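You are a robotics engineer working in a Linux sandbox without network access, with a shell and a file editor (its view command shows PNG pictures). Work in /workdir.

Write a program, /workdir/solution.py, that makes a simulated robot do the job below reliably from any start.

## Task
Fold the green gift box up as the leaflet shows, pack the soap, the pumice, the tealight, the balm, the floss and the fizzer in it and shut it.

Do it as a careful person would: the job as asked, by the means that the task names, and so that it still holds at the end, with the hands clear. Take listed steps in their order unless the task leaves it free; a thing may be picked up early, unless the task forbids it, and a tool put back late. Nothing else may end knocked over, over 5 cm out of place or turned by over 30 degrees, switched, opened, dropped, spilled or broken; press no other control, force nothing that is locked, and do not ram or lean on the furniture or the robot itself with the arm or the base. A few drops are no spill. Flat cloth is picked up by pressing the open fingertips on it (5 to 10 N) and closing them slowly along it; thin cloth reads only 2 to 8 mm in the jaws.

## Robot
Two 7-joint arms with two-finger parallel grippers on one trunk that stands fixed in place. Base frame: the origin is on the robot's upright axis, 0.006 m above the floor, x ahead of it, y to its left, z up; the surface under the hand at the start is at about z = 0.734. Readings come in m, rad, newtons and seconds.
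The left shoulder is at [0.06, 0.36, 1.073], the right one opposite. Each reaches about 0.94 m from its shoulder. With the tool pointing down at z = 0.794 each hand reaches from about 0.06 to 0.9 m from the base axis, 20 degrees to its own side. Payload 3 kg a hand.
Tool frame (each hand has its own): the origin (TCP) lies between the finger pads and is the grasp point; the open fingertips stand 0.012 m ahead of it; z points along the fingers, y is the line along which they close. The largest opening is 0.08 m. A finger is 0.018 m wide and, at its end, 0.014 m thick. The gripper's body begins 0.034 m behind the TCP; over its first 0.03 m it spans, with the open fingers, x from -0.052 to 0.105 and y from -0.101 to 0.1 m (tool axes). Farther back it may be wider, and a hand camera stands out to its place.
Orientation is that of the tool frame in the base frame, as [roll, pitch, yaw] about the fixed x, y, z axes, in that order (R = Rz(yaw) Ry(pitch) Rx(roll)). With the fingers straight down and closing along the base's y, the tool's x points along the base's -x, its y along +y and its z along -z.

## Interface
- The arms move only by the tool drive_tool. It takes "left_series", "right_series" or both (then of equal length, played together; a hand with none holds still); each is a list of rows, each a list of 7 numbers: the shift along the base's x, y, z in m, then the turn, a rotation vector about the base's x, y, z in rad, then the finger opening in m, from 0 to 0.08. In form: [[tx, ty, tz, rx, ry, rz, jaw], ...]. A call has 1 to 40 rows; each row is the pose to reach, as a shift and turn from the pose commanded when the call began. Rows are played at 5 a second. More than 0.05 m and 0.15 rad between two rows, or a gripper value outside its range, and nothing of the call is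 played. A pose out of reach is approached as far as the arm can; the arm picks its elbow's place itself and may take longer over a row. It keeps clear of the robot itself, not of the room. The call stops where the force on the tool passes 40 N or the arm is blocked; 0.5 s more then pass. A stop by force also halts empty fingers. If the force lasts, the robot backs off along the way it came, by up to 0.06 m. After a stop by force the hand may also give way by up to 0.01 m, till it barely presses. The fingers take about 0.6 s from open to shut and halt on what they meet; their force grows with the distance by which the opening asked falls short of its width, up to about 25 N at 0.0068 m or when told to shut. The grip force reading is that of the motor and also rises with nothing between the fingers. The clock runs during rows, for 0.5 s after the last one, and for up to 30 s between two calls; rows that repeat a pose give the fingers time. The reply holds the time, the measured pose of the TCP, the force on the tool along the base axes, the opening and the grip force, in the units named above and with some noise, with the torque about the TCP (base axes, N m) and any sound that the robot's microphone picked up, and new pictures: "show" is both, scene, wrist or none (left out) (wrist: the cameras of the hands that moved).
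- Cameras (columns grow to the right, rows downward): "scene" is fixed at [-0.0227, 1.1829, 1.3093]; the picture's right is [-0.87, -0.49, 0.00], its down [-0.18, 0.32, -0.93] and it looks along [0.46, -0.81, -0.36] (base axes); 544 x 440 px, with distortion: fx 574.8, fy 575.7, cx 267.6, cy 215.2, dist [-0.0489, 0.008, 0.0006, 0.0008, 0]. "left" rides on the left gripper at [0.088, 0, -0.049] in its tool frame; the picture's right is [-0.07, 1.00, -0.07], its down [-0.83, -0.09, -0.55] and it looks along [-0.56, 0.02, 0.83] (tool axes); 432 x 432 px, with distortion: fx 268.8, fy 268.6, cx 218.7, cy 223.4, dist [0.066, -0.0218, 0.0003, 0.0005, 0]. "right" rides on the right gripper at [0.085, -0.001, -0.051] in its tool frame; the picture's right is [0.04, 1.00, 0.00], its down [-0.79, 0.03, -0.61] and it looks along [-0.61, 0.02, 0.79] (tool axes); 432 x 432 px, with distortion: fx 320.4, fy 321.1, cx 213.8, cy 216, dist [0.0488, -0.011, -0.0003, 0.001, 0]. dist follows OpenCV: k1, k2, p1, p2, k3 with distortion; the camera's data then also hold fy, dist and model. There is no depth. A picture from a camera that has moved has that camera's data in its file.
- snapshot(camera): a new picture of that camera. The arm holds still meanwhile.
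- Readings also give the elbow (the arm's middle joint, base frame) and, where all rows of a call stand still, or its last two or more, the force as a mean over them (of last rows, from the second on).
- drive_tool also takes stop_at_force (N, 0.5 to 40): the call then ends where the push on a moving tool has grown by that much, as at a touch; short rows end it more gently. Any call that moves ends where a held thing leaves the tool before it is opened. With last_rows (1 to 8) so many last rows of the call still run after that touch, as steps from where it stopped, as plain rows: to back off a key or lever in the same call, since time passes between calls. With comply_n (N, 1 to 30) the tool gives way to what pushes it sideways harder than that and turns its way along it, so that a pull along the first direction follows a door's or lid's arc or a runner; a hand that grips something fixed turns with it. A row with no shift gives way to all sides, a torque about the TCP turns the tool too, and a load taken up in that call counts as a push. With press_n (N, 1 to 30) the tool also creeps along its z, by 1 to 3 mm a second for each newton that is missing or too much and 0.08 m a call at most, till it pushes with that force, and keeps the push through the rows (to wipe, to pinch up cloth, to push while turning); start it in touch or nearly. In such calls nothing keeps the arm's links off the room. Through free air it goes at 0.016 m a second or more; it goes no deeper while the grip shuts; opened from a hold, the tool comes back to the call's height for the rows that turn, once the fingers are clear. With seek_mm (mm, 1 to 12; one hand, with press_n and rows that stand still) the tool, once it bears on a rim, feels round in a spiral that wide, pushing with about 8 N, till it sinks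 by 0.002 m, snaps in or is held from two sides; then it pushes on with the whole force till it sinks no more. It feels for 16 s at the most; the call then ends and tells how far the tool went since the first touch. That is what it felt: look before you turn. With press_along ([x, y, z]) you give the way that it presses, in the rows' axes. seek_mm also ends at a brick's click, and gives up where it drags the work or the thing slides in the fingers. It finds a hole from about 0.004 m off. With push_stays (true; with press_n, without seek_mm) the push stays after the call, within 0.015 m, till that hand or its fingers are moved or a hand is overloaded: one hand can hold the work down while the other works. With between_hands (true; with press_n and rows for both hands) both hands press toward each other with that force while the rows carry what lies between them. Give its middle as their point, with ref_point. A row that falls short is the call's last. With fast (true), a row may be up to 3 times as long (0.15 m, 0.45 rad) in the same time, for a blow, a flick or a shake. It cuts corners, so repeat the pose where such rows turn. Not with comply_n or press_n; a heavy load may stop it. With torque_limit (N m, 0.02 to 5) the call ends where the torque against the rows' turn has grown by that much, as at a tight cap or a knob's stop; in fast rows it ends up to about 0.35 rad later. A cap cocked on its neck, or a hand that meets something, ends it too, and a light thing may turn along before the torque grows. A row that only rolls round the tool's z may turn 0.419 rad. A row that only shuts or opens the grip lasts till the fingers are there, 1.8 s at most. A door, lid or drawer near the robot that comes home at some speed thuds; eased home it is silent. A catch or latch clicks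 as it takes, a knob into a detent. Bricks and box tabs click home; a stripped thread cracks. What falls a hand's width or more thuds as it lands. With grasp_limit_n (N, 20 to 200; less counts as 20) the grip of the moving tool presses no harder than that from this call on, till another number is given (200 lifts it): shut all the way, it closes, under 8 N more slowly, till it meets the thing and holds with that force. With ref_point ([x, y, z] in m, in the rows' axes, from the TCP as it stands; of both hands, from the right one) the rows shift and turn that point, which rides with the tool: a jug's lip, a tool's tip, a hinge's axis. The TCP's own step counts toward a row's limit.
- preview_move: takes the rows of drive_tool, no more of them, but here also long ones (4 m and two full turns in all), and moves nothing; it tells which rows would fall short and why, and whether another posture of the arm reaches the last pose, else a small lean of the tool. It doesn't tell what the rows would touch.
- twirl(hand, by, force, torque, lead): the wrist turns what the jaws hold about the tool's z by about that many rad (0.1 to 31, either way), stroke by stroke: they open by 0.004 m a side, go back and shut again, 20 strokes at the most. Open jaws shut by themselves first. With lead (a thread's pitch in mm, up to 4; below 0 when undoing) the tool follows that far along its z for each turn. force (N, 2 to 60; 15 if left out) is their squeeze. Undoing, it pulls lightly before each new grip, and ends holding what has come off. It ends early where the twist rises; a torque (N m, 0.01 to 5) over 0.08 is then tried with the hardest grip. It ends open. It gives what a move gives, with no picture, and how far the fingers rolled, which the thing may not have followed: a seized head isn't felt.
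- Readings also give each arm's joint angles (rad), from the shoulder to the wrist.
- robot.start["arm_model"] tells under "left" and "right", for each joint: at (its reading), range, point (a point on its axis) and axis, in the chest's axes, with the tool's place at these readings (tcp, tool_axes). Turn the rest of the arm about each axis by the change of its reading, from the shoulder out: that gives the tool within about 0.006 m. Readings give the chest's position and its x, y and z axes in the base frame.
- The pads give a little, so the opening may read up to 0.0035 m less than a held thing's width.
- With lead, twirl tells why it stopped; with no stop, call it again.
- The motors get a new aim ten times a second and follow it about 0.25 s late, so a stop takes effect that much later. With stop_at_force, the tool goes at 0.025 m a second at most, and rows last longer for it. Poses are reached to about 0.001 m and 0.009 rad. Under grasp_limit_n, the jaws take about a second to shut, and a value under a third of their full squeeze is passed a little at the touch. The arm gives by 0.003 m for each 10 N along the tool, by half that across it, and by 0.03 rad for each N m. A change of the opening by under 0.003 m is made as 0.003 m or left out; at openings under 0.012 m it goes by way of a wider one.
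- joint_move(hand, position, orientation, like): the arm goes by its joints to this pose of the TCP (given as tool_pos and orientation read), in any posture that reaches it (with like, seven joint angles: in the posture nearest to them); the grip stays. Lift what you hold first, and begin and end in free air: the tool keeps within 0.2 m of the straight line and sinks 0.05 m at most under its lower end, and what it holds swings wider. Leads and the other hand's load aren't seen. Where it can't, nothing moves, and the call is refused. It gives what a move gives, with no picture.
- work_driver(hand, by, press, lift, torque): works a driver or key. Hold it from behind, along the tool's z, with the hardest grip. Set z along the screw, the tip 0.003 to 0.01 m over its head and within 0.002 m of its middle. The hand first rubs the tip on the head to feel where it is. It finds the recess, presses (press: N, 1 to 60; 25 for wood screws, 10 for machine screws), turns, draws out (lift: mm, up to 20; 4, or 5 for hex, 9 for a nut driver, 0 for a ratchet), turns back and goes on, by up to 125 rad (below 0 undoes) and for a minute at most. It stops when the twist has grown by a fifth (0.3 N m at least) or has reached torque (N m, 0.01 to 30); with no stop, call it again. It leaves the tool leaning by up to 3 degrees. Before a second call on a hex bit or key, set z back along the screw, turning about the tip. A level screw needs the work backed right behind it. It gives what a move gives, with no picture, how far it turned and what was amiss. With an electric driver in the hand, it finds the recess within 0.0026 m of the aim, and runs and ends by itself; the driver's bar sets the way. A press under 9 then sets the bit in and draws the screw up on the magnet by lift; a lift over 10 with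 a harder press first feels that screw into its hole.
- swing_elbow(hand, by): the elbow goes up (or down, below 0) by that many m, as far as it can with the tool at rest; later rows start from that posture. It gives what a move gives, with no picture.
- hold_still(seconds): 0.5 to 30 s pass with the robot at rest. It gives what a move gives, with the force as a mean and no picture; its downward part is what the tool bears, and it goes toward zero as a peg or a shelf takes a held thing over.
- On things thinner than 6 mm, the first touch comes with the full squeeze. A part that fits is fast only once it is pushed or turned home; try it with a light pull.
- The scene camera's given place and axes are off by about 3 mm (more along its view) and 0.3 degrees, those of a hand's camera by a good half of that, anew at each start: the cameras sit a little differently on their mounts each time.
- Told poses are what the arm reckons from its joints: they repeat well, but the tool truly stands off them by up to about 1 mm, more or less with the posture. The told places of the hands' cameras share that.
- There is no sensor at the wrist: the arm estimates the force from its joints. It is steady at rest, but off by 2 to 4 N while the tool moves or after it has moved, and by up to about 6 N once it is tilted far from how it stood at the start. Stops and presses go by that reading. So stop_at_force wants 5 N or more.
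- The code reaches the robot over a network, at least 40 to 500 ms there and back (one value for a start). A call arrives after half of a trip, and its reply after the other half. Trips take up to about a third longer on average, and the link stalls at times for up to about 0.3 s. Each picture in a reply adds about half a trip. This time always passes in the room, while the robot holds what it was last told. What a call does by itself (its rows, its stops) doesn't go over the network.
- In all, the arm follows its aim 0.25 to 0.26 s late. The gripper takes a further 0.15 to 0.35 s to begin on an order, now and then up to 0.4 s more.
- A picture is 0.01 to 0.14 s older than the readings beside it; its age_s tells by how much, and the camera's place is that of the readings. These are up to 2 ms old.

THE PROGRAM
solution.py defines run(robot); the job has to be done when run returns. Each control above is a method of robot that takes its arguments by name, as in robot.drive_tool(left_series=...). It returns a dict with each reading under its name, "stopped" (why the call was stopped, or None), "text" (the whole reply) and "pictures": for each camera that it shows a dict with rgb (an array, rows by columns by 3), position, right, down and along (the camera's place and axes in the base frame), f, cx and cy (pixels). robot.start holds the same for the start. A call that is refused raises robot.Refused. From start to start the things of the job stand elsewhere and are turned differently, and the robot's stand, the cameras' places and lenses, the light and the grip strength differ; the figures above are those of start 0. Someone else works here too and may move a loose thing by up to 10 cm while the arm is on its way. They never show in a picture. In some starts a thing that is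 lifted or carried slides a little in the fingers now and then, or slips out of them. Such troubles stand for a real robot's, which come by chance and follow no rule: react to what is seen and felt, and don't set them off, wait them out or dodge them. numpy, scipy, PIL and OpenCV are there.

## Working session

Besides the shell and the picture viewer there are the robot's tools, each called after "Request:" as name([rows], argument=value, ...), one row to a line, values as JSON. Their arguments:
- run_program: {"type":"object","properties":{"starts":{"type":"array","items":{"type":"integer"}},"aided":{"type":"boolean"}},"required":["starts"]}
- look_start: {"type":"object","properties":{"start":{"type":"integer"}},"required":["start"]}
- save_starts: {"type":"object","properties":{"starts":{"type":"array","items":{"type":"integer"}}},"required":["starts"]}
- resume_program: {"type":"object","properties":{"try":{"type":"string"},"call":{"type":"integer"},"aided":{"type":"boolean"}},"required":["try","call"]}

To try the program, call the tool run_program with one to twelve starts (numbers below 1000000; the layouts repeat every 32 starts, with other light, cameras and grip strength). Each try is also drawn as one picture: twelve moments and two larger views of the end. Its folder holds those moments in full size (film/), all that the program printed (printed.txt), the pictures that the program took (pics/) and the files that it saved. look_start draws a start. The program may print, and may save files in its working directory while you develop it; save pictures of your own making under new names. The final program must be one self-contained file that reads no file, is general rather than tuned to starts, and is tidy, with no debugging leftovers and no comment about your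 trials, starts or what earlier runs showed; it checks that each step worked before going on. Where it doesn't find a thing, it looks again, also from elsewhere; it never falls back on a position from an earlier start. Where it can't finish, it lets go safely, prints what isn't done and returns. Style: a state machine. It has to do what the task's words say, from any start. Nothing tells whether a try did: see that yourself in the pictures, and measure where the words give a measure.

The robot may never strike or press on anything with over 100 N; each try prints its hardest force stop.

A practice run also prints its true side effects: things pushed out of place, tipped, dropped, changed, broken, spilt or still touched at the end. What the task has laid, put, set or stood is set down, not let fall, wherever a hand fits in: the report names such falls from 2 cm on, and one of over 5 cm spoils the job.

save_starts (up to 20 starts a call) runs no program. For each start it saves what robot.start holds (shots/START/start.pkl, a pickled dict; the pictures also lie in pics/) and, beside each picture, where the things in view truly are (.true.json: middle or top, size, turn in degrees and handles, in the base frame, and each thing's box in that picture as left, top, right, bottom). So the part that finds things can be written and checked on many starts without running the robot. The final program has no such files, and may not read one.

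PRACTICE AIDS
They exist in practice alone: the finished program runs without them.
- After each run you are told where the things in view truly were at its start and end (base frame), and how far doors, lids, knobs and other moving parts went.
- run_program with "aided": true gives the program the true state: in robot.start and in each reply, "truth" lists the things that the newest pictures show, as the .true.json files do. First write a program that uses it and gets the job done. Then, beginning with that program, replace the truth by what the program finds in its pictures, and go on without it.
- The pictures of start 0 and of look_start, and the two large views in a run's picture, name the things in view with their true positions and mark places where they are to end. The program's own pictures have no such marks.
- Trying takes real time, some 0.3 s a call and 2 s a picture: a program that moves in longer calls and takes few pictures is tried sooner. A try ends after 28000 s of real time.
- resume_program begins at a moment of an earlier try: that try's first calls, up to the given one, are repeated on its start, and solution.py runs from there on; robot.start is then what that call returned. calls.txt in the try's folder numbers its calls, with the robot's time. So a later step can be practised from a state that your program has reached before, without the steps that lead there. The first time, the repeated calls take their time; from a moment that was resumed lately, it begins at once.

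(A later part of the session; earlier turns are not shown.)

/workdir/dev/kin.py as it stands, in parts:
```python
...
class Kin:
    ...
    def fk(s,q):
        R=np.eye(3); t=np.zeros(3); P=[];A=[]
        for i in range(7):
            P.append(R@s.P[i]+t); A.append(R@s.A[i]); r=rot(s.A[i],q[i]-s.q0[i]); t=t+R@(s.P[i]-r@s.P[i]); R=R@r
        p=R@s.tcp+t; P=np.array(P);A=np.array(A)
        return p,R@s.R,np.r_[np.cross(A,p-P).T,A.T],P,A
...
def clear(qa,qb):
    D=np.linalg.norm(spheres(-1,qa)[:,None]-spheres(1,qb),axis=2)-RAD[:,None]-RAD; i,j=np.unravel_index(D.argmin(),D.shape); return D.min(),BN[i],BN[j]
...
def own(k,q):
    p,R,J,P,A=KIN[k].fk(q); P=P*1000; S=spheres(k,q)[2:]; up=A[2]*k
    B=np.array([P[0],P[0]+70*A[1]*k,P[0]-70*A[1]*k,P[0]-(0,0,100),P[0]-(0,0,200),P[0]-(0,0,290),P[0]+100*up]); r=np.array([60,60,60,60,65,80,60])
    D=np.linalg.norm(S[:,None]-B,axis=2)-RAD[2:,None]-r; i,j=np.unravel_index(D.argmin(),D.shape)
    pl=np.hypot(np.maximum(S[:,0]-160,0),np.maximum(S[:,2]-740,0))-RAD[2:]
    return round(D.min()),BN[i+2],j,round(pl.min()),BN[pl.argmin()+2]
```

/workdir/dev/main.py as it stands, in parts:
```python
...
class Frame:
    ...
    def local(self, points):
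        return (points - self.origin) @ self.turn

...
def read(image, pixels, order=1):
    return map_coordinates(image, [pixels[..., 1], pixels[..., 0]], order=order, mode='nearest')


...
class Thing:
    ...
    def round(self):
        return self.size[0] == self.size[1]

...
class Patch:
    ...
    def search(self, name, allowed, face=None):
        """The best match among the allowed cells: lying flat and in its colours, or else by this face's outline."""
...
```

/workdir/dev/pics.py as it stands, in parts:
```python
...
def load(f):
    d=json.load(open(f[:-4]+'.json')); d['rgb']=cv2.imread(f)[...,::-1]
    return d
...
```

```bash
cd /workdir; cat dev/kin.py; cat runs/076_start103/log.txt | cut -c1-200; cat dev/pics.py; grep -n "tuck_flap 998" runs/07[45]*/detail.txt | sed 's/  */ /g' | cut -c1-220
```

```text
from main import *
import pickle
np.set_printoptions(precision=2,suppress=True,linewidth=200)
def rot(a,t):
    K=np.array([[0,-a[2],a[1]],[a[2],0,-a[0]],[-a[1],a[0],0]]); return np.eye(3)+np.sin(t)*K+(1-np.cos(t))*K@K
class Kin:
    def __init__(s,start,h):
        m=start['arm_model'][h]; s.q0=np.array(m['at']); s.lim=np.array(m['range']); c=np.array(start['chest position'])
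        s.P=np.array(m['point'])+c; s.A=unit(np.array(m['axis'])); s.tcp=np.array(m['tcp'])+c; s.R=np.array(m['tool_axes']).T
    def fk(s,q):
        R=np.eye(3); t=np.zeros(3); P=[];A=[]
        for i in range(7):
            P.append(R@s.P[i]+t); A.append(R@s.A[i]); r=rot(s.A[i],q[i]-s.q0[i]); t=t+R@(s.P[i]-r@s.P[i]); R=R@r
        p=R@s.tcp+t; P=np.array(P);A=np.array(A)
        return p,R@s.R,np.r_[np.cross(A,p-P).T,A.T],P,A
    def solve(s,q,pose,like=None):
        q=q.copy(); p1=pose[:3]/1000; R1=axes(pose)
        for it in range(300 if like is not None else 60):
            p,R,J,_,_=s.fk(q); e=np.r_[p1-p,Rotation.from_matrix(R1@R.T).as_rotvec()]
            if like is None and np.linalg.norm(e)<3e-4: break
            free=np.ones(7)
            for _ in range(3):
                Jf=J*free; dq=Jf.T@np.linalg.solve(Jf@Jf.T+1e-5*np.eye(6),e)
                bad=((q<=s.lim[:,0]+1e-6)&(dq<0))|((q>=s.lim[:,1]-1e-6)&(dq>0))
                if not bad.any(): break
                free[bad]=0
            if like is not None: n=np.linalg.svd(J)[2][-1]; dq=dq+0.3*n*(n@(like-q))
            if np.linalg.norm(dq)<1e-4: break
            q=np.clip(q+dq*min(1,0.15/np.abs(dq).max()),*s.lim.T)
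        return q,np.linalg.norm(e)
    def balls(s,q):
        p,R,J,P,A=s.fk(q); z=R[:,2]; w7=p-0.207*z; t=np.linspace(0,1,7)[:,None]
        return np.r_[P[3]+t*(P[4]-P[3]),[(P[4]+w7)/2,w7-0.02*z,w7+0.04*z,w7+0.09*z]]
ST=pickle.load(open('/workdir/shots/2/start.pkl','rb')); KIN={k:Kin(ST,h) for k,h in SIDE.items()}
class Air(Arms):
    def __init__(s,aim,like):
        s.aim=dict(aim); s.sounds=''; s.q={k:KIN[k].solve(np.radians(like),aim[k],np.radians(like))[0] for k in SIDE}; s.log=[]
    def measured(s,k): return s.aim[k]
    def play(s,rows,options):
        for r in rows:
            e=0; dq=0
            if all(np.allclose(r[k][:6],s.aim[k][:6]) for k in r): s.aim.update(r); continue
            for k in r: q,ek=KIN[k].solve(s.q[k],r[k]); e=max(e,ek); dq=max(dq,np.abs(q-s.q[k]).max()); s.q[k]=q
            s.aim.update(r); a,b=(KIN[k].balls(s.q[k]) for k in SIDE); D=1000*np.linalg.norm(a[:,None]-b,axis=2)
            s.log.append((np.degrees([s.q[-1],s.q[1]]),e,np.degrees(dq),min(D[:8].min(),D[:,:8].min()),D[8:,8:].min()))
def hover(b):
    f=Frame(b.point(0,50),b.yaw); return {k:leaned(k,f.side(k,110,0,195,0,80),f.origin) for k in SIDE}
def all_strokes():
    o=dict(back=33,flap=56)
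    return [('side L',25,{},lambda a,b:raise_side(a,b,-1,0)),('ears R',108,{},lambda a,b:fold_ears(a,b,1,[-1,1])),('roll',108,{},lambda a,b:roll_front(a,b,-1)),('lock',108,{},lambda a,b:lock_front(a,b,-1)),
      ('wing',108,{},lambda a,b:crease_wing(a,b,1)),('flap',108,dict(back=44),lambda a,b:crease_flap(a,b,-1)),('shut',108,o,lambda a,b:(lower_lid(a,b,1),tuck_flap(a,b,1),press_lid(a,b,1)))]
def report(a):
    Q=np.array([l[0] for l in a.log]); lim=np.degrees(KIN[1].lim); m=np.minimum(Q-lim[:,0],lim[:,1]-Q).min((0,1)); r=np.array([l[1:] for l in a.log])
    return f"lim q{m.argmin()+1}:{m.min():3.0f} q6>{Q[...,5].min():3.0f} dq{r[:,1].max():3.0f} arm{r[:,2].min():4.0f} ax{r[:,3].min():4.0f}"+(' SHORT' if r[:,0].max()>2e-3 else '      ')
class Rec(Arms):
    def __init__(s,aim): s.aim=dict(aim); s.sounds=''; s.rows=[dict(aim)]; s.tags=['']
    def measured(s,k): return s.aim[k]
    def play(s,rows,options):
        import sys; f=sys._getframe(2)
        for r in rows:
            same=all(np.allclose(r[k][:6],s.aim[k][:6]) for k in r); s.aim.update(r)
            if not same: s.rows.append(dict(s.aim)); s.tags.append(f'{f.f_code.co_name}:{f.f_lineno-f.f_code.co_firstlineno}')
def record(b,f):
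    a=Rec(hover(b)); f(a,b); a.travel(hover(b),b.origin[2]+110); return a
def family(k,p,arcs,like=(15,0,10,140,0,42,-60)):
    K=KIN[k]; q0=K.solve(np.radians(like),p,np.radians(like))[0]; out=[]
    for arc in arcs:
        q=q0.copy(); last=np.array([-1,0,1,0,0,0,0.])
        for _ in range(int(abs(arc)/10)):
            n=np.linalg.svd(K.fk(q)[2])[2][-1]; n*=np.sign(n@last); last=n; q=K.solve(q+np.radians(10)*np.sign(arc)*n,p)[0]
        out.append(q)
    return out
def follow(k,rows,q):
    K=KIN[k]; Q=[];E=[]; last=None
    for r in rows:
        if r[k] is not last: q,e=K.solve(q,r[k]); last=r[k]
        Q.append(q);E.append(e)
    Q=np.array(Q); m=np.degrees(np.minimum(Q-K.lim[:,0],K.lim[:,1]-Q))
    return Q,np.array(E),m
def cell(Q,E,m): return f"{'X' if E.max()>2e-3 else ' '}{m.min(0).argmin()+1}:{m.min():2.0f}/{np.degrees(np.abs(np.diff(Q,axis=0))).max():2.0f}"
RAD=np.array([60,55,55,32,30,30,50,50,50,45,45,45,45,45,30,30,30,30,30,30,20,20])
BN='elb f1 f2 bar1 bar2 bar3 w5 h1 h2 l6 top a1 a2 a3 hand hand hand hand hand grip cam cam'.split()
def spheres(k,q):
    p,R,J,P,A=KIN[k].fk(q); p=p*1000;P=P*1000; x,y,z=R.T; w7=p-207*z; f=A[4]*k; s=A[5]*k; W=P[4]; g=(x-k*y)/2**.5
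    return np.array([P[3],W-330*f,W-250*f,W-190*f+55*s,W-130*f+85*s,W-70*f+95*s,W,W+40*s,W+80*s,(W+w7)/2,w7-40*z,w7,w7+40*z,w7+80*z]+[p-68*z+u*y for u in(-75,-38,0,38,75)]+[w7+82*z+60*g,p-52*z+88*x,p-75*z+55*x])
def clear(qa,qb):
    D=np.linalg.norm(spheres(-1,qa)[:,None]-spheres(1,qb),axis=2)-RAD[:,None]-RAD; i,j=np.unravel_index(D.argmin(),D.shape); return D.min(),BN[i],BN[j]
def sph(k,Q): return np.array([spheres(k,q) for q in Q])
def clears(A,B): return (np.linalg.norm(A[:,:,None]-B[:,None],axis=3)-RAD[:,None]-RAD).min((1,2))
def swivel(k,q):
    p,R,J,P,A=KIN[k].fk(q); u=unit(p-.207*R[:,2]-P[0]); e=P[3]-P[0]; out=unit(np.cross(u,(0,0,k))); return np.degrees(np.arctan2(e@out,e@np.cross(out,u)*k))
def swivelled(k,p,psi):
    K=KIN[k]; like=np.radians([15-1.2*psi,20+.5*abs(psi),np.clip(2*psi,-85,85),140,0,42,-60]); q=K.solve(like,p,like)[0]
    for _ in range(80):
        n=np.linalg.svd(K.fk(q)[2])[2][-1]; a=swivel(k,q); d=(swivel(k,q+1e-3*n)-a)/1e-3
        if abs(a-psi)<.3: break
        q=K.solve(q+n*np.clip((psi-a)/d,-.15,.15),p)[0]
    return q
def column(k,S):
    S=S[:,3:]; d=np.hypot(np.hypot(S[...,0]-60,S[...,1]+360*k),np.maximum(S[...,2]-1073,0))-RAD[3:]-65
    return d.min(1)
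def own(k,q):
    p,R,J,P,A=KIN[k].fk(q); P=P*1000; S=spheres(k,q)[2:]; up=A[2]*k
    B=np.array([P[0],P[0]+70*A[1]*k,P[0]-70*A[1]*k,P[0]-(0,0,100),P[0]-(0,0,200),P[0]-(0,0,290),P[0]+100*up]); r=np.array([60,60,60,60,65,80,60])
    D=np.linalg.norm(S[:,None]-B,axis=2)-RAD[2:,None]-r; i,j=np.unravel_index(D.argmin(),D.shape)
    pl=np.hypot(np.maximum(S[:,0]-160,0),np.maximum(S[:,2]-740,0))-RAD[2:]
    return round(D.min()),BN[i+2],j,round(pl.min()),BN[pl.argmin()+2]
> shut_lid 425 t966  lower_lid -1 F 2 29 
  tuck_flap -1 F 1 5 
  press_lid -1 F 16 6 
> check_lid 442 t1026  box sup 0.62 err [0.3 0.9] 0.3 at [ 28. 114.] -5 ba 3 li 27/38
> shut_lid 447 t1033  lower_lid -1 F 2 27 
  tuck_flap -1 F 3 5 
  press_lid -1 F 3 4 
> check_lid 464 t1095  box sup 0.62 err [ 0.4 -1.1] 0.3 at [ 30. 113.] -5 ba 3 li 30/40
> shut_lid 469 t1102  lower_lid -1 F 3 27 
  tuck_flap -1 F 4 4 
  press_lid -1 F 3 3 
> check_lid 486 t1164  box sup 0.62 err [ 0.4 -1.3] 0.3 at [ 30. 112.] -5 ba 3 li 29/40
> shut_lid 491 t1170  lower_lid -1 F 2 29 
  tuck_flap -1 F 3 5 
  press_lid -1 F 1 4 
> check_lid 508 t1232  box sup 0.63 err [-0.4 -1.3] 0.2 at [ 30. 111.] -5 ba 2 li 30/40
> shut_lid 513 t1239  at 516 rw4 ls92 rbe76 lbe89 rs91 li40 [0.477, -0.019, 0.743] -90.0 0
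end 516 1239 cpu 5
from main import *
import json,glob,pickle,time
np.set_printoptions(precision=1,suppress=True,linewidth=200)
def load(f):
    d=json.load(open(f[:-4]+'.json')); d['rgb']=cv2.imread(f)[...,::-1]
    return d
def handof(p,start):
    h=min(('left','right'),key=lambda h:abs(start['pictures'][h]['f']-p['f'])+abs(start['pictures'][h]['cx']-p['cx'])); p0=start['pictures'][h]
    C=lambda p:np.column_stack([p['right'],p['down'],p['along']]); R0=Rotation.from_euler('xyz',start[h+'_orientation']).as_matrix(); D=C(p)@C(p0).T
    return np.r_[1000*(np.array(p['position'])+D@(np.array(start[h+'_tool_pos'])-p0['position'])),angles(D@R0,180),80]
def looks(run):
    L=pickle.load(open(f'/workdir/runs/{run}/looks.pkl','rb'))
    fs=sorted([f for f in glob.glob(f'/workdir/runs/{run}/pics/*t.png') if '/000_' not in f],key=lambda f:int(f.split('/')[-1].split('_')[0]))
    both={f.rsplit('_',1)[0] for f in glob.glob(f'/workdir/runs/{run}/pics/*scene.png')}; fs=[f for f in fs if f.rsplit('_',1)[0] not in both]
    for l in L[::-1]: l['files']=[fs.pop() for k in l['sides']][::-1]
    return L
def views(l): return [View(load(f),q,l.get('shifts',{k:0})[k]).corrected(l.get('errors',{k:np.zeros(6)})[k]) for k,f,q in zip(l['sides'],l['files'],l['hands'])]
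def overlay(f,v,b,sc=1.4):
    im=cv2.resize(cv2.imread(f),None,fx=sc,fy=sc,interpolation=cv2.INTER_CUBIC); _,px,nr=b.edges(v); g=edge_gaps(v,px,nr,2.0)
    for p,a in zip(px,g): cv2.circle(im,tuple(np.int32((p+.5)*sc)),1,(0,255,255) if np.isfinite(a) else (0,0,255),-1)
    return im
def start_of(run):
    P=f'/workdir/runs/{run}/pics/'; n=int(run.split('start')[1])%32
    s=pickle.load(open(f'/workdir/shots/{n}/start.pkl','rb')); s['pictures']={h:load(P+f'000_{h}.png') for h in ('left','right')}; return s
def plain(run,lo=1,hi=9999):
    "views of a plain run: {number:(file,view)}"
    s=start_of(run); out={}
    for f in sorted(glob.glob(f'/workdir/runs/{run}/pics/*t.png')):
        n=int(f.split('/')[-1].split('_')[0])
        if lo<=n<=hi: p=load(f); out[n]=(f,View(p,handof(p,s)))
    return out
runs/074_start66/detail.txt:273:391 tuck_flap 998 |[0. 0.1 0.8] F[-2 1 0] w65.9 q[-43, 50, 61, 140, -62, 17, 65] |[-0.4 0.2 -0.1] F[ 1 -1 0] w79.9 q[-14, 69, 63, 89, -51, 84, -75] 
runs/074_start68/detail.txt:279:409 tuck_flap 998 |[ 0. -0. -0.4] F[ 3 -2 2] w79.7 q[-18, 72, 66, 88, -53, 85, -70] |[0. 0.4 0.4] F[-1 1 0] w65.9 q[-41, 52, 61, 135, -49, 22, 46] 
runs/074_start87/detail.txt:267:381 tuck_flap 998 |[-0.1 -0.1 0.3] F[3 0 2] w66.0 q[-31, 39, 50, 143, -58, 3, 72] |[ 0.3 -0.2 -0.4] F[ 1 -2 4] w79.9 q[-13, 68, 62, 90, -52, 83, -79] 
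runs/074_start88/detail.txt:264:386 tuck_flap 998 |[-0.4 0.6 -0.2] F[1 0 1] w80.0 q[-10, 72, 63, 77, -53, 89, -80] |[0.9 0.6 0.3] F[0 1 2] w66.0 q[-41, 49, 59, 135, -51, 17, 55] 
runs/074_start90/detail.txt:255:366 tuck_flap 998 |[-0.3 -0.5 0.5] F[ 1 -1 -1] w79.8 q[-6, 76, 62, 67, -53, 92, -82] |[-0.1 0. 0.7] F[1 2 2] w66.1 q[-39, 54, 59, 128, -47, 24, 45] 
runs/074_start91/detail.txt:267:394 tuck_flap 998 |[0.1 0.1 0.1] F[2 0 0] w80.1 q[-13, 72, 63, 81, -52, 87, -75] |[-0.1 0.1 0.1] F[0 0 2] w66.1 q[-40, 52, 60, 132, -48, 22, 47] 
runs/074_start92/detail.txt:264:387 tuck_flap 998 |[-0.1 0.2 -0.3] F[-2 2 -1] w65.5 q[-39, 53, 59, 127, -45, 23, 45] |[-0.1 0.3 -0.1] F[1 1 1] w80.0 q[-5, 75, 61, 65, -52, 92, -83] 
runs/074_start95/detail.txt:295:422 tuck_flap 998 |[ 0.2 -0.5 -0. ] F[0 0 1] w65.9 q[-35, 36, 52, 149, -60, 1, 73] |[-0. 0.3 -0.2] F[ 2 0 -1] w80.0 q[-14, 67, 64, 96, -52, 82, -74] 
runs/075_start103/detail.txt:302:432 tuck_flap 998 |[0. 0. 0.] F[1 1 2] w65.9 q[-34, 34, 50, 148, -59, 0, 74] |[0. 0. 0.] F[ 0 2 -3] w79.7 q[-16, 64, 67, 93, -50, 84, -76] 
runs/075_start103/detail.txt:308:439 tuck_flap 998 |[-0.8 -1.1 -1.5] F[ 1 1 -1] w79.9 q[-54, 52, 89, 128, -59, 67, -18] |[-0.3 0.3 -0. ] F[-1 2 0] w77.8 q[-14, 74, 69, 90, -58, 89, -75] 
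runs/075_start103/detail.txt:327:462 tuck_flap 998 |[-1.1 -1.7 -2. ] F[0 1 1] w79.9 q[-52, 81, 76, 115, -64, 76, -28] |[-0.2 0.4 0.5] F[-2 0 -2] w65.9 q[-23, 73, 69, 98, -45, 63, 2] 
runs/075_start103/detail.txt:345:484 tuck_flap 998 |[-0.4 -0.2 -0.4] F[0 1 1] w79.9 q[-52, 81, 76, 115, -64, 76, -28] |[-0. -0. 0.5] F[ 0 1 -1] w65.9 q[-24, 73, 69, 98, -46, 63, 2] 
runs/075_start106/detail.txt:255:367 tuck_flap 998 |[ 0.1 0.1 -0.3] F[1 0 0] w65.8 q[-39, 50, 57, 137, -56, 15, 58] |[ 0. 0.7 -0. ] F[-1 1 1] w80.1 q[-12, 70, 61, 85, -51, 84, -77] 
runs/075_start129/detail.txt:272:390 tuck_flap 998 |[-0.3 0.3 -0.1] F[-1 -1 2] w80.1 q[-9, 72, 60, 74, -50, 88, -79] |[-0.1 -0.2 0.2] F[ 1 1 -1] w65.8 q[-39, 54, 60, 128, -46, 24, 43] 
runs/075_start163/detail.txt:306:457 tuck_flap 998 |[-0. -0.1 0.2] F[0 1 0] w66.0 q[-39, 52, 58, 132, -49, 21, 47] |[-0.4 0.9 -0.1] F[-1 1 -2] w80.0 q[-12, 72, 62, 80, -52, 86, -76] 
runs/075_start197/detail.txt:262:381 tuck_flap 998 |[-0.2 -0.2 0.1] F[-2 1 0] w80.0 q[-5, 76, 61, 64, -53, 92, -83] |[-0.3 0.5 0.1] F[ 0 0 -3] w66.1 q[-39, 54, 59, 126, -47, 24, 45] 
runs/075_start232/detail.txt:280:405 tuck_flap 998 |[ 0.2 -0.3 0.2] F[0 2 0] w65.9 q[-39, 53, 59, 129, -46, 22, 46] |[-0.4 0.2 0.1] F[-1 2 0] w79.7 q[-8, 73, 60, 71, -51, 89, -81] 
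runs/075_start267/detail.txt:282:407 tuck_flap 998 |[-0.6 -0.2 -0.3] F[ 0 -1 1] w80.0 q[-13, 71, 63, 82, -51, 87, -75] |[-0.2 -0.5 0.3] F[1 1 1] w66.0 q[-41, 51, 61, 134, -49, 21, 48] 
runs/075_start96/detail.txt:295:436 tuck_flap 998 |[-0.6 -0.3 -0.1] F[-1 2 1] w80.0 q[-9, 73, 60, 74, -50, 87, -79] |[0.5 0.3 0.6] F[-1 2 1] w65.9 q[-39, 54, 59, 128, -48, 23, 45] 
```

```bash
cd /workdir/dev; cat > e103.py <<'E'
from kin import *
import re,glob
def Q(line): return [np.radians(eval(s)) for s in re.findall(r'q(\[[^]]*\])',line)]
for run in sorted(glob.glob('/workdir/runs/07[45]*')):
    S=pickle.load(open(run+'/states.pkl','rb')); n=min(n for n,d in S.items() if d['state']=='shut_lid'); J=pickle.loads(S[n]['job']); b=J['box']
    L=[l for l in open(run+'/detail.txt') if int(l.split()[0])>n]
    out=[]
    for l in L[:16]:
        qa,qb=Q(l); c=clear(qa,qb)
        if '103' in run: print(l.split()[:3],b.local(1000*KIN[-1].fk(qa)[0]).round(),b.local(1000*KIN[1].fk(qb)[0]).round(),c,own(-1,qa),own(1,qb))
        if l.split()[2] in('980','998','999'): out.append(f"{c[0]:.0f} {c[1]}/{c[2]} own {own(-1,qa)[:3]} {own(1,qb)[0]}")
    print(run[-12:],b.origin[:2].round(),round(b.yaw+90),' | '.join(out[:3]))
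E
python e103.py
```

```text
/074_start66 [501.  -5.] -1 75 hand/a3 own (138, 'bar2', np.int64(1)) 150 | 71 hand/hand own (138, 'bar2', np.int64(1)) 255 | 60 hand/h2 own (138, 'bar2', np.int64(1)) 252
/074_start68 [519.  13.] 8 82 a3/hand own (147, 'bar2', np.int64(1)) 172 | 75 hand/hand own (256, 'f2', np.int64(6)) 172 | 65 hand/hand own (253, 'f2', np.int64(6)) 172
/074_start87 [490.  -8.] 5 85 hand/a3 own (134, 'bar2', np.int64(1)) 151 | 71 hand/h2 own (134, 'bar2', np.int64(1)) 254 | 62 hand/h2 own (134, 'bar2', np.int64(1)) 251
/074_start88 [540.   1.] 0 86 a3/hand own (176, 'bar2', np.int64(1)) 171 | 74 h2/hand own (265, 'f2', np.int64(6)) 171 | 58 h2/hand own (262, 'f2', np.int64(6)) 171
/074_start90 [577.   4.] 4 85 a3/hand own (199, 'bar2', np.int64(1)) 196 | 71 h2/hand own (271, 'f2', np.int64(6)) 196 | 68 h2/hand own (269, 'f2', np.int64(6)) 196
/074_start91 [541.  11.] 6 80 a3/hand own (168, 'bar2', np.int64(1)) 183 | 72 h2/hand own (262, 'f2', np.int64(6)) 186 | 62 h2/hand own (260, 'f2', np.int64(6)) 185
/074_start92 [582.  -5.] -3 85 hand/a3 own (198, 'f2', np.int64(6)) 203 | 68 hand/h2 own (198, 'f2', np.int64(6)) 271 | 59 hand/h2 own (198, 'f2', np.int64(6)) 269
/074_start95 [457.   6.] 3 79 hand/a3 own (105, 'bar3', np.int64(1)) 127 | 69 hand/hand own (105, 'bar3', np.int64(1)) 247 | 60 hand/h2 own (105, 'bar3', np.int64(1)) 243
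['426', 'travel', '713'] [-109.   48.  204.] [116.  53. 208.] (np.float64(135.24575869593707), 'a3', 'a3') (184, 'bar2', np.int64(1), 361, 'hand') (207, 'f2', np.int64(6), 383, 'hand')
['427', 'lower_lid', '975'] [-85. 223.  97.] [ 20. -54.  70.] (np.float64(221.54768590996798), 'cam', 'hand') (238, 'f2', np.int64(6), 442, 'h2') (162, 'bar2', np.int64(1), 172, 'cam')
['428', 'lower_lid', '976'] [-87. 226. 103.] [ 24. -58.  55.] (np.float64(232.07354144450693), 'cam', 'hand') (238, 'f2', np.int64(6), 446, 'h2') (166, 'f2', np.int64(6), 165, 'cam')
['429', 'lower_lid', '977'] [-83.  -5. 135.] [ 24. -58.  55.] (np.float64(71.31010453657046), 'cam', 'hand') (119, 'bar2', np.int64(1), 261, 'cam') (166, 'f2', np.int64(6), 165, 'cam')
['430', 'lower_lid', '978'] [-85.  -7. 132.] [116.   8. 119.] (np.float64(99.06184965918482), 'hand', 'a3') (119, 'bar2', np.int64(1), 259, 'cam') (166, 'bar2', np.int64(1), 291, 'hand')
['431', 'lower_lid', '980'] [-78. -38.  81.] [108. -30.  66.] (np.float64(85.76321591653439), 'hand', 'a3') (115, 'bar2', np.int64(1), 203, 'cam') (145, 'bar2', np.int64(1), 230, 'hand')
['432', 'tuck_flap', '998'] [-81. -38.  85.] [ 31.  76. 113.] (np.float64(84.95487987560932), 'hand', 'hand') (112, 'bar2', np.int64(1), 203, 'cam') (251, 'f2', np.int64(6), 393, 'hand')
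['433', 'let_go', '1589'] [-76. -42.  86.] [ 27.  76. 116.] (np.float64(83.70265973354967), 'hand', 'hand') (111, 'bar2', np.int64(1), 201, 'cam') (252, 'f2', np.int64(6), 395, 'hand')
['434', 'let_go', '1589'] [-76. -42.  86.] [ 25.  68. 113.] (np.float64(76.77792016604769), 'hand', 'hand') (111, 'bar2', np.int64(1), 201, 'cam') (251, 'f2', np.int64(6), 388, 'hand')
['435', 'let_go', '1594'] [-96. -41. 169.] [ 22.  70. 113.] (np.float64(61.14454770816815), 'hand', 'h2') (84, 'bar3', np.int64(1), 259, 'cam') (251, 'f2', np.int64(6), 389, 'hand')
['436', 'let_go', '1594'] [-96. -41. 169.] [ 17.  85. 173.] (np.float64(96.48664273564324), 'hand', 'hand') (84, 'bar3', np.int64(1), 259, 'cam') (256, 'f2', np.int64(6), 432, 'hand')
['437', 'travel', '713'] [-105.   50.  207.] [112.  50. 210.] (np.float64(125.19490795306865), 'top', 'top') (188, 'bar2', np.int64(1), 365, 'hand') (205, 'f2', np.int64(6), 383, 'hand')
['439', 'tuck_flap', '998'] [-105.   50.  207.] [21. 60. 63.] (np.float64(12.272209601218194), 'hand', 'top') (188, 'bar2', np.int64(1), 365, 'hand') (254, 'f2', np.int64(6), 363, 'hand')
['440', 'tuck_flap', '999'] [-105.   50.  207.] [25. 49. 48.] (np.float64(10.54786514330442), 'hand', 'top') (188, 'bar2', np.int64(1), 365, 'hand') (251, 'f2', np.int64(6), 346, 'hand')
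['441', 'tuck_flap', '1000'] [-12. -83.  85.] [25. 49. 48.] (np.float64(61.20030326825895), 'a2', 'h2') (135, 'bar2', np.int64(1), 157, 'cam') (251, 'f2', np.int64(6), 346, 'hand')
['442', 'tuck_flap', '1001'] [-14. -63.  66.] [25. 49. 48.] (np.float64(48.81574572678535), 'hand', 'hand') (150, 'bar2', np.int64(1), 161, 'cam') (251, 'f2', np.int64(6), 346, 'hand')
075_start103 [476.   9.] 5 86 hand/a3 own (115, 'bar2', np.int64(1)) 145 | 85 hand/hand own (112, 'bar2', np.int64(1)) 251 | 12 hand/top own (188, 'bar2', np.int64(1)) 254
075_start106 [518.  -5.] -2 80 hand/a3 own (158, 'bar2', np.int64(1)) 161 | 71 hand/hand own (158, 'bar2', np.int64(1)) 259 | 61 hand/h2 own (158, 'bar2', np.int64(1)) 256
075_start129 [568.  12.] 6 81 a3/hand own (188, 'bar2', np.int64(1)) 196 | 67 h2/hand own (267, 'f2', np.int64(6)) 196 | 56 h2/hand own (265, 'f2', np.int64(6)) 196
075_start163 [542.  -9.] -6 90 hand/a3 own (186, 'bar2', np.int64(1)) 173 | 76 hand/hand own (186, 'bar2', np.int64(1)) 263 | 68 hand/hand own (186, 'bar2', np.int64(1)) 260
075_start197 [584.   4.] 4 92 a3/hand own (205, 'bar1', np.int64(6)) 200 | 67 h2/hand own (272, 'f2', np.int64(6)) 200 | 44 h2/hand own (270, 'f2', np.int64(6)) 200
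075_start232 [569.  -8.] -4 88 hand/a3 own (194, 'f2', np.int64(6)) 192 | 73 hand/h2 own (194, 'f2', np.int64(6)) 269 | 56 hand/h2 own (194, 'f2', np.int64(6)) 266
075_start267 [537.   8.] 5 83 a3/hand own (168, 'bar2', np.int64(1)) 177 | 72 hand/hand own (261, 'f2', np.int64(6)) 176 | 62 hand/hand own (259, 'f2', np.int64(6)) 176
/075_start96 [564.   9.] 6 83 a3/hand own (189, 'bar2', np.int64(1)) 194 | 65 h2/hand own (267, 'f2', np.int64(6)) 196 | 58 h2/hand own (265, 'f2', np.int64(6)) 196
```

```bash
cd /workdir; dev/use "film=('lower_lid','tuck_flap')"; python - <<'E'
import pickle,glob,sys
sys.path.insert(0,'/workdir/dev')
import re
for r in sorted(glob.glob('/workdir/runs/0[67]*/log.txt')):
    m=re.search(r'table \S+ \S+ (\S+) (\S+)',open(r).read())
    if m: n=int(r.split('start')[1].split('/')[0]); print(n%32,m[1],m[2],end=' | ')
E
```

```text
11 0.75] 430.5 | 14 0.744] 511.5 | 6 0.751] 373.5 | 9 0.743] 331.5 | 1 0.744] 466.5 | 3 0.736] 435.0 | 5 0.741] 499.5 | 8 0.744] 462.0 | 15 0.737] 351.0 | 18 0.733] 372.0 | 29 0.739] 364.5 | 30 0.747] 486.0 | 8 0.744] 462.0 | 12 0.734] 349.5 | 13 0.748] 384.0 | 16 0.735] 432.0 | 17 0.75] 457.5 | 19 0.736] 433.5 | 20 0.748] 408.0 | 30 0.747] 487.5 | 2 0.745] 394.5 | 4 0.744] 409.5 | 23 0.737] 379.5 | 24 0.748] 430.5 | 26 0.743] 468.0 | 27 0.744] 429.0 | 28 0.748] 472.5 | 31 0.743] 343.5 | 7 0.745] 363.0 | 10 0.734] 417.0 | 1 0.744] 463.5 | 3 0.736] 433.5 | 5 0.741] 498.0 | 8 0.744] 460.5 | 11 0.75] 429.0 | 0 0.736] 454.5 | 
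```

Request:
run_program(starts=[103,135,167,127], aided=true)

```text
start 103: the program ran to its end; ended at 1103 s after 491 calls; force stops 1, the hardest at 40 N; side effects: none; picture: runs/077_start103/film.png
truly, at the start (base frame, m): green gift box middle [0.568, 0.012, 0.743], turned -111.0 degrees; soap middle [0.749, 0.186, 0.751], turned 145.0 degrees; green gift box inside top [0.57, 0.011, 0.745], turned -111.0 degrees; pumice middle [0.395, 0.244, 0.751], turned 177.0 degrees; tealight middle [0.528, -0.158, 0.75], turned 146.0 degrees; balm middle [0.608, -0.187, 0.751], turned -88.0 degrees; floss middle [0.455, -0.206, 0.75], turned -57.0 degrees; fizzer middle [0.449, 0.308, 0.752], turned 121.0 degrees; green gift box left front ear middle [0.528, 0.145, 0.743], turned to 0.0 degrees (shut 90.0, open 0.0); green gift box left side middle [0.607, 0.116, 0.743], turned to 0.0 degrees (shut 90.0, open 0.0); green gift box right side middle [0.529, -0.092, 0.743], turned to 0.0 degrees (shut 90.0, open 0.0); green gift box right back ear middle [0.606, -0.12, 0.743], turned to 0.0 degrees (shut 90.0, open 0.0); green gift box left back ear middle [0.684, 0.086, 0.743], turned to 0.0 degrees (shut 90.0, open 0.0); green gift box right front ear middle [0.45, -0.062, 0.743], turned to 0.0 degrees (shut 90.0, open 0.0); green gift box right lid wing middle [0.686, -0.14, 0.743], turned to 0.0 degrees (shut 90.0, open 0.0); green gift box back wall middle [0.646, -0.017, 0.743], turned to -0.0 degrees (shut 90.0, open 0.0)
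truly, at the end (base frame, m): green gift box inside top [0.481, 0.01, 0.745], turned -84.0 degrees; green gift box right lid wing middle [0.492, -0.077, 0.768], turned to 86.8 degrees (shut 90.0, open 0.0); green gift box left lid wing middle [0.475, 0.098, 0.768], turned to 87.5 degrees (shut 90.0, open 0.0); green gift box right side middle [0.488, -0.081, 0.763], turned to 89.2 degrees (shut 90.0, open 0.0); green gift box left side middle [0.471, 0.101, 0.763], turned to 91.3 degrees (shut 90.0, open 0.0); green gift box lid middle [0.487, 0.011, 0.782], turned to 92.6 degrees (shut 90.0, open 0.0); green gift box back wall middle [0.544, 0.017, 0.763], turned to 86.5 degrees (shut 90.0, open 0.0); green gift box wall top middle [0.419, 0.004, 0.781], turned to 92.4 degrees (shut 90.0, open 0.0); green gift box lid flap middle [0.427, 0.005, 0.768], turned to 86.3 degrees (shut 90.0, open 0.0); green gift box inner wall middle [0.422, 0.005, 0.763], turned to 86.6 degrees (shut 90.0, open 0.0); green gift box front wall middle [0.415, 0.004, 0.763], turned to 89.2 degrees (shut 90.0, open 0.0)
truly, parts that move: green gift box left front ear turns from 90 (shut) to 0 (open) degrees: 0 at the start, -70.6 to 160.9 on the way, 89.5 at the end; green gift box left side turns from 90 (shut) to 0 (open) degrees: 0 at the start, 0 to 157.9 on the way, 91.3 at the end; green gift box right side turns from 90 (shut) to 0 (open) degrees: 0 at the start, 0 to 155.2 on the way, 89.2 at the end; green gift box right back ear turns from 90 (shut) to 0 (open) degrees: 0 at the start, -62 to 154.1 on the way, 89.2 at the end; green gift box left back ear turns from 90 (shut) to 0 (open) degrees: 0 at the start, -70.6 to 162.5 on the way, 90.6 at the end; green gift box right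 front ear turns from 90 (shut) to 0 (open) degrees: 0 at the start, -62.1 to 163.9 on the way, 89.5 at the end; green gift box right lid wing turns from 90 (shut) to 0 (open) degrees: 0 at the start, -0.3 to 103.3 on the way, 86.8 at the end; green gift box back wall turns from 90 (shut) to 0 (open) degrees: -0 at the start, -0.2 to 90.7 on the way, 86.5 at the end

start 135: the program ran to its end; ended at 882 s after 439 calls; force stops 0; side effects: none; picture: runs/077_start135/film.png
truly, at the start (base frame, m): green gift box middle [0.568, 0.012, 0.743], turned -111.0 degrees; soap middle [0.749, 0.186, 0.751], turned 145.0 degrees; green gift box inside top [0.57, 0.011, 0.745], turned -111.0 degrees; pumice middle [0.395, 0.244, 0.751], turned 177.0 degrees; tealight middle [0.528, -0.158, 0.75], turned 146.0 degrees; balm middle [0.608, -0.187, 0.751], turned -88.0 degrees; floss middle [0.455, -0.206, 0.75], turned -57.0 degrees; fizzer middle [0.449, 0.308, 0.752], turned 121.0 degrees; green gift box right back ear middle [0.606, -0.12, 0.743], turned to 0.0 degrees (shut 90.0, open 0.0); green gift box right side middle [0.529, -0.092, 0.743], turned to 0.0 degrees (shut 90.0, open 0.0); green gift box right lid wing middle [0.686, -0.14, 0.743], turned to 0.0 degrees (shut 90.0, open 0.0); green gift box right front ear middle [0.45, -0.062, 0.743], turned to 0.0 degrees (shut 90.0, open 0.0); green gift box back wall middle [0.646, -0.017, 0.743], turned to -0.0 degrees (shut 90.0, open 0.0); green gift box lid middle [0.719, -0.045, 0.743], turned to -0.0 degrees (shut 90.0, open 0.0); green gift box front wall middle [0.49, 0.041, 0.743], turned to -0.0 degrees (shut 90.0, open 0.0); green gift box wall top middle [0.469, 0.049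, 0.743], turned to -0.0 degrees (shut 90.0, open 0.0)
truly, at the end (base frame, m): green gift box middle [0.475, 0.009, 0.743], turned -84.0 degrees; green gift box inside top [0.476, 0.009, 0.745], turned -84.0 degrees; green gift box right lid wing middle [0.488, -0.078, 0.768], turned to 86.7 degrees (shut 90.0, open 0.0); green gift box left lid wing middle [0.471, 0.097, 0.768], turned to 87.5 degrees (shut 90.0, open 0.0); green gift box right side middle [0.484, -0.082, 0.763], turned to 88.9 degrees (shut 90.0, open 0.0); green gift box left side middle [0.466, 0.1, 0.763], turned to 91.5 degrees (shut 90.0, open 0.0); green gift box lid middle [0.482, 0.01, 0.782], turned to 92.6 degrees (shut 90.0, open 0.0); green gift box back wall middle [0.54, 0.015, 0.763], turned to 86.5 degrees (shut 90.0, open 0.0); green gift box wall top middle [0.414, 0.003, 0.781], turned to 90.5 degrees (shut 90.0, open 0.0); green gift box lid flap middle [0.422, 0.004, 0.769], turned to 86.3 degrees (shut 90.0, open 0.0); green gift box inner wall middle [0.418, 0.003, 0.763], turned to 88.4 degrees (shut 90.0, open 0.0); green gift box front wall middle [0.411, 0.003, 0.763], turned to 89.2 degrees (shut 90.0, open 0.0)
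truly, parts that move: green gift box right back ear turns from 90 (shut) to 0 (open) degrees: 0 at the start, -63.5 to 156.8 on the way, 89.2 at the end; green gift box right side turns from 90 (shut) to 0 (open) degrees: 0 at the start, -0.1 to 155.7 on the way, 88.9 at the end; green gift box right lid wing turns from 90 (shut) to 0 (open) degrees: 0 at the start, 0 to 104 on the way, 86.7 at the end; green gift box right front ear turns from 90 (shut) to 0 (open) degrees: 0 at the start, -63.5 to 159.7 on the way, 89.5 at the end; green gift box back wall turns from 90 (shut) to 0 (open) degrees: -0 at the start, -0.2 to 90.7 on the way, 86.5 at the end; green gift box lid turns from 90 (shut) to 0 (open) degrees: -0 at the start, -0.4 to 92.6 on the way, 92.6 at the end; green gift box front wall turns from 90 (shut) to 0 (open) degrees: -0 at the start, -0.1 to 91.6 on the way, 89.2 at the end; green gift box wall top turns from 90 (shut) to 0 (open) degrees: -0 at the start, -0 to 98.6 on the way, 90.5 at the end

start 167: the program ran to its end; ended at 987 s after 424 calls; force stops 0; side effects: none; picture: runs/077_start167/film.png
truly, at the start (base frame, m): green gift box middle [0.568, 0.012, 0.743], turned -111.0 degrees; soap middle [0.749, 0.186, 0.751], turned 145.0 degrees; green gift box inside top [0.57, 0.011, 0.745], turned -111.0 degrees; pumice middle [0.395, 0.244, 0.751], turned 177.0 degrees; tealight middle [0.528, -0.158, 0.75], turned 146.0 degrees; balm middle [0.608, -0.187, 0.751], turned -88.0 degrees; floss middle [0.455, -0.206, 0.75], turned -57.0 degrees; fizzer middle [0.449, 0.308, 0.752], turned 121.0 degrees; green gift box right back ear middle [0.606, -0.12, 0.743], turned to 0.0 degrees (shut 90.0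, open 0.0); green gift box right lid wing middle [0.686, -0.14, 0.743], turned to 0.0 degrees (shut 90.0, open 0.0); green gift box right side middle [0.529, -0.092, 0.743], turned to 0.0 degrees (shut 90.0, open 0.0); green gift box left side middle [0.607, 0.116, 0.743], turned to 0.0 degrees (shut 90.0, open 0.0); green gift box left front ear middle [0.528, 0.145, 0.743], turned to 0.0 degrees (shut 90.0, open 0.0); green gift box left back ear middle [0.684, 0.086, 0.743], turned to 0.0 degrees (shut 90.0, open 0.0); green gift box right front ear middle [0.45, -0.062, 0.743], turned to 0.0 degrees (shut 90.0, open 0.0); green gift box back wall middle [0.646, -0.017, 0.743], turned to -0.0 degrees (shut 90.0, open 0.0)
truly, at the end (base frame, m): green gift box inside top [0.474, 0.012, 0.745], turned -85.0 degrees; green gift box left lid wing middle [0.469, 0.1, 0.768], turned to 87.4 degrees (shut 90.0, open 0.0); green gift box right lid wing middle [0.485, -0.075, 0.768], turned to 86.9 degrees (shut 90.0, open 0.0); green gift box right side middle [0.48, -0.079, 0.763], turned to 89.5 degrees (shut 90.0, open 0.0); green gift box left side middle [0.464, 0.103, 0.763], turned to 91.1 degrees (shut 90.0, open 0.0); green gift box lid middle [0.479, 0.013, 0.782], turned to 92.8 degrees (shut 90.0, open 0.0); green gift box back wall middle [0.537, 0.018, 0.763], turned to 86.5 degrees (shut 90.0, open 0.0); green gift box wall top middle [0.411, 0.007, 0.781], turned to 93.8 degrees (shut 90.0, open 0.0); green gift box lid flap middle [0.42, 0.007, 0.768], turned to 86.2 degrees (shut 90.0, open 0.0); green gift box inner wall middle [0.415, 0.007, 0.762], turned to 85.1 degrees (shut 90.0, open 0.0); green gift box front wall middle [0.408, 0.006, 0.763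], turned to 89.2 degrees (shut 90.0, open 0.0)
truly, parts that move: green gift box right back ear turns from 90 (shut) to 0 (open) degrees: 0 at the start, -64.5 to 155.8 on the way, 89.2 at the end; green gift box right lid wing turns from 90 (shut) to 0 (open) degrees: 0 at the start, 0 to 103.8 on the way, 86.9 at the end; green gift box right side turns from 90 (shut) to 0 (open) degrees: 0 at the start, 0 to 156 on the way, 89.5 at the end; green gift box left side turns from 90 (shut) to 0 (open) degrees: 0 at the start, 0 to 155.3 on the way, 91.1 at the end; green gift box left front ear turns from 90 (shut) to 0 (open) degrees: 0 at the start, -62.4 to 160.8 on the way, 89.5 at the end; green gift box left back ear turns from 90 (shut) to 0 (open) degrees: 0 at the start, -62.4 to 160.9 on the way, 90.2 at the end; green gift box right front ear turns from 90 (shut) to 0 (open) degrees: 0 at the start, -64.5 to 160.4 on the way, 89.5 at the end; green gift box back wall turns from 90 (shut) to 0 (open) degrees: -0 at the start, -0.1 to 90.7 on the way, 86.5 at the end

start 127: the program ran to its end; ended at 967 s after 435 calls; force stops 0; side effects: none; picture: runs/077_start127/film.png
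truly, at the start (base frame, m): green gift box middle [0.546, -0.111, 0.742], turned -74.0 degrees; soap middle [0.666, -0.352, 0.749], turned -5.0 degrees; green gift box inside top [0.548, -0.11, 0.743], turned -74.0 degrees; pumice middle [0.515, 0.138, 0.75], turned 49.0 degrees; tealight middle [0.645, -0.298, 0.748], turned -118.0 degrees; balm middle [0.436, -0.318, 0.75], turned -38.0 degrees; floss middle [0.469, 0.27, 0.748], turned 88.0 degrees; fizzer middle [0.386, 0.123, 0.75], turned 46.0 degrees; green gift box left lid wing middle [0.676, 0.032, 0.742], turned to 0.0 degrees (shut 90.0, open 0.0); green gift box left back ear middle [0.595, 0.018, 0.742], turned to 0.0 degrees (shut 90.0, open 0.0); green gift box left side middle [0.516, -0.005, 0.742], turned to 0.0 degrees (shut 90.0, open 0.0); leaflet middle [0.885, 0.075, 0.873], turned -72.0 degrees; green gift box lid middle [0.701, -0.066, 0.742], turned to -0.0 degrees (shut 90.0, open 0.0); green gift box back wall middle [0.626, -0.088, 0.742], turned to -0.0 degrees (shut 90.0, open 0.0); green gift box lid flap middle [0.772, -0.046, 0.742], turned to 0.0 degrees (shut 90.0, open 0.0); green gift box left front ear middle [0.435, -0.028, 0.742], turned to 0.0 degrees (shut 90.0, open 0.0)
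truly, at the end (base frame, m): green gift box middle [0.454, 0.013, 0.742], turned -86.0 degrees; green gift box inside top [0.455, 0.013, 0.743], turned -86.0 degrees; green gift box left lid wing middle [0.452, 0.101, 0.766], turned to 87.5 degrees (shut 90.0, open 0.0); green gift box right lid wing middle [0.465, -0.074, 0.766], turned to 87.0 degrees (shut 90.0, open 0.0); green gift box right side middle [0.46, -0.079, 0.761], turned to 89.7 degrees (shut 90.0, open 0.0); green gift box left side middle [0.447, 0.104, 0.761], turned to 91.5 degrees (shut 90.0, open 0.0); green gift box lid middle [0.461, 0.013, 0.78], turned to 93.5 degrees (shut 90.0, open 0.0); green gift box back wall middle [0.519, 0.017, 0.761], turned to 86.6 degrees (shut 90.0, open 0.0); green gift box wall top middle [0.393, 0.009, 0.78], turned to 89.4 degrees (shut 90.0, open 0.0); green gift box lid flap middle [0.401, 0.009, 0.765], turned to 84.9 degrees (shut 90.0, open 0.0); green gift box inner wall middle [0.397, 0.009, 0.761], turned to 90.2 degrees (shut 90.0, open 0.0); green gift box front wall middle [0.39, 0.008, 0.761], turned to 89.2 degrees (shut 90.0, open 0.0); leaflet middle [0.885, 0.075, 0.873], turned -72.0 degrees
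truly, parts that move: green gift box left lid wing turns from 90 (shut) to 0 (open) degrees: 0 at the start, -0.2 to 103.2 on the way, 87.5 at the end; green gift box left back ear turns from 90 (shut) to 0 (open) degrees: 0 at the start, -68.1 to 155.5 on the way, 89.7 at the end; green gift box left side turns from 90 (shut) to 0 (open) degrees: 0 at the start, 0 to 157.1 on the way, 91.5 at the end; green gift box lid turns from 90 (shut) to 0 (open) degrees: -0 at the start, -0.4 to 93.5 on the way, 93.5 at the end; green gift box back wall turns from 90 (shut) to 0 (open) degrees: -0 at the start, -0.1 to 90.7 on the way, 86.6 at the end; green gift box lid flap turns from 90 (shut) to 0 (open) degrees: 0 at the start, -14.3 to 106.9 on the way, 84.9 at the end; green gift box left front ear turns from 90 (shut) to 0 (open) degrees: 0 at the start, -68.2 to 163 on the way, 89.5 at the end; green gift box right front ear turns from 90 (shut) to 0 (open) degrees: 0 at the start, -65.5 to 160.1 on the way, 89.5 at the end
```

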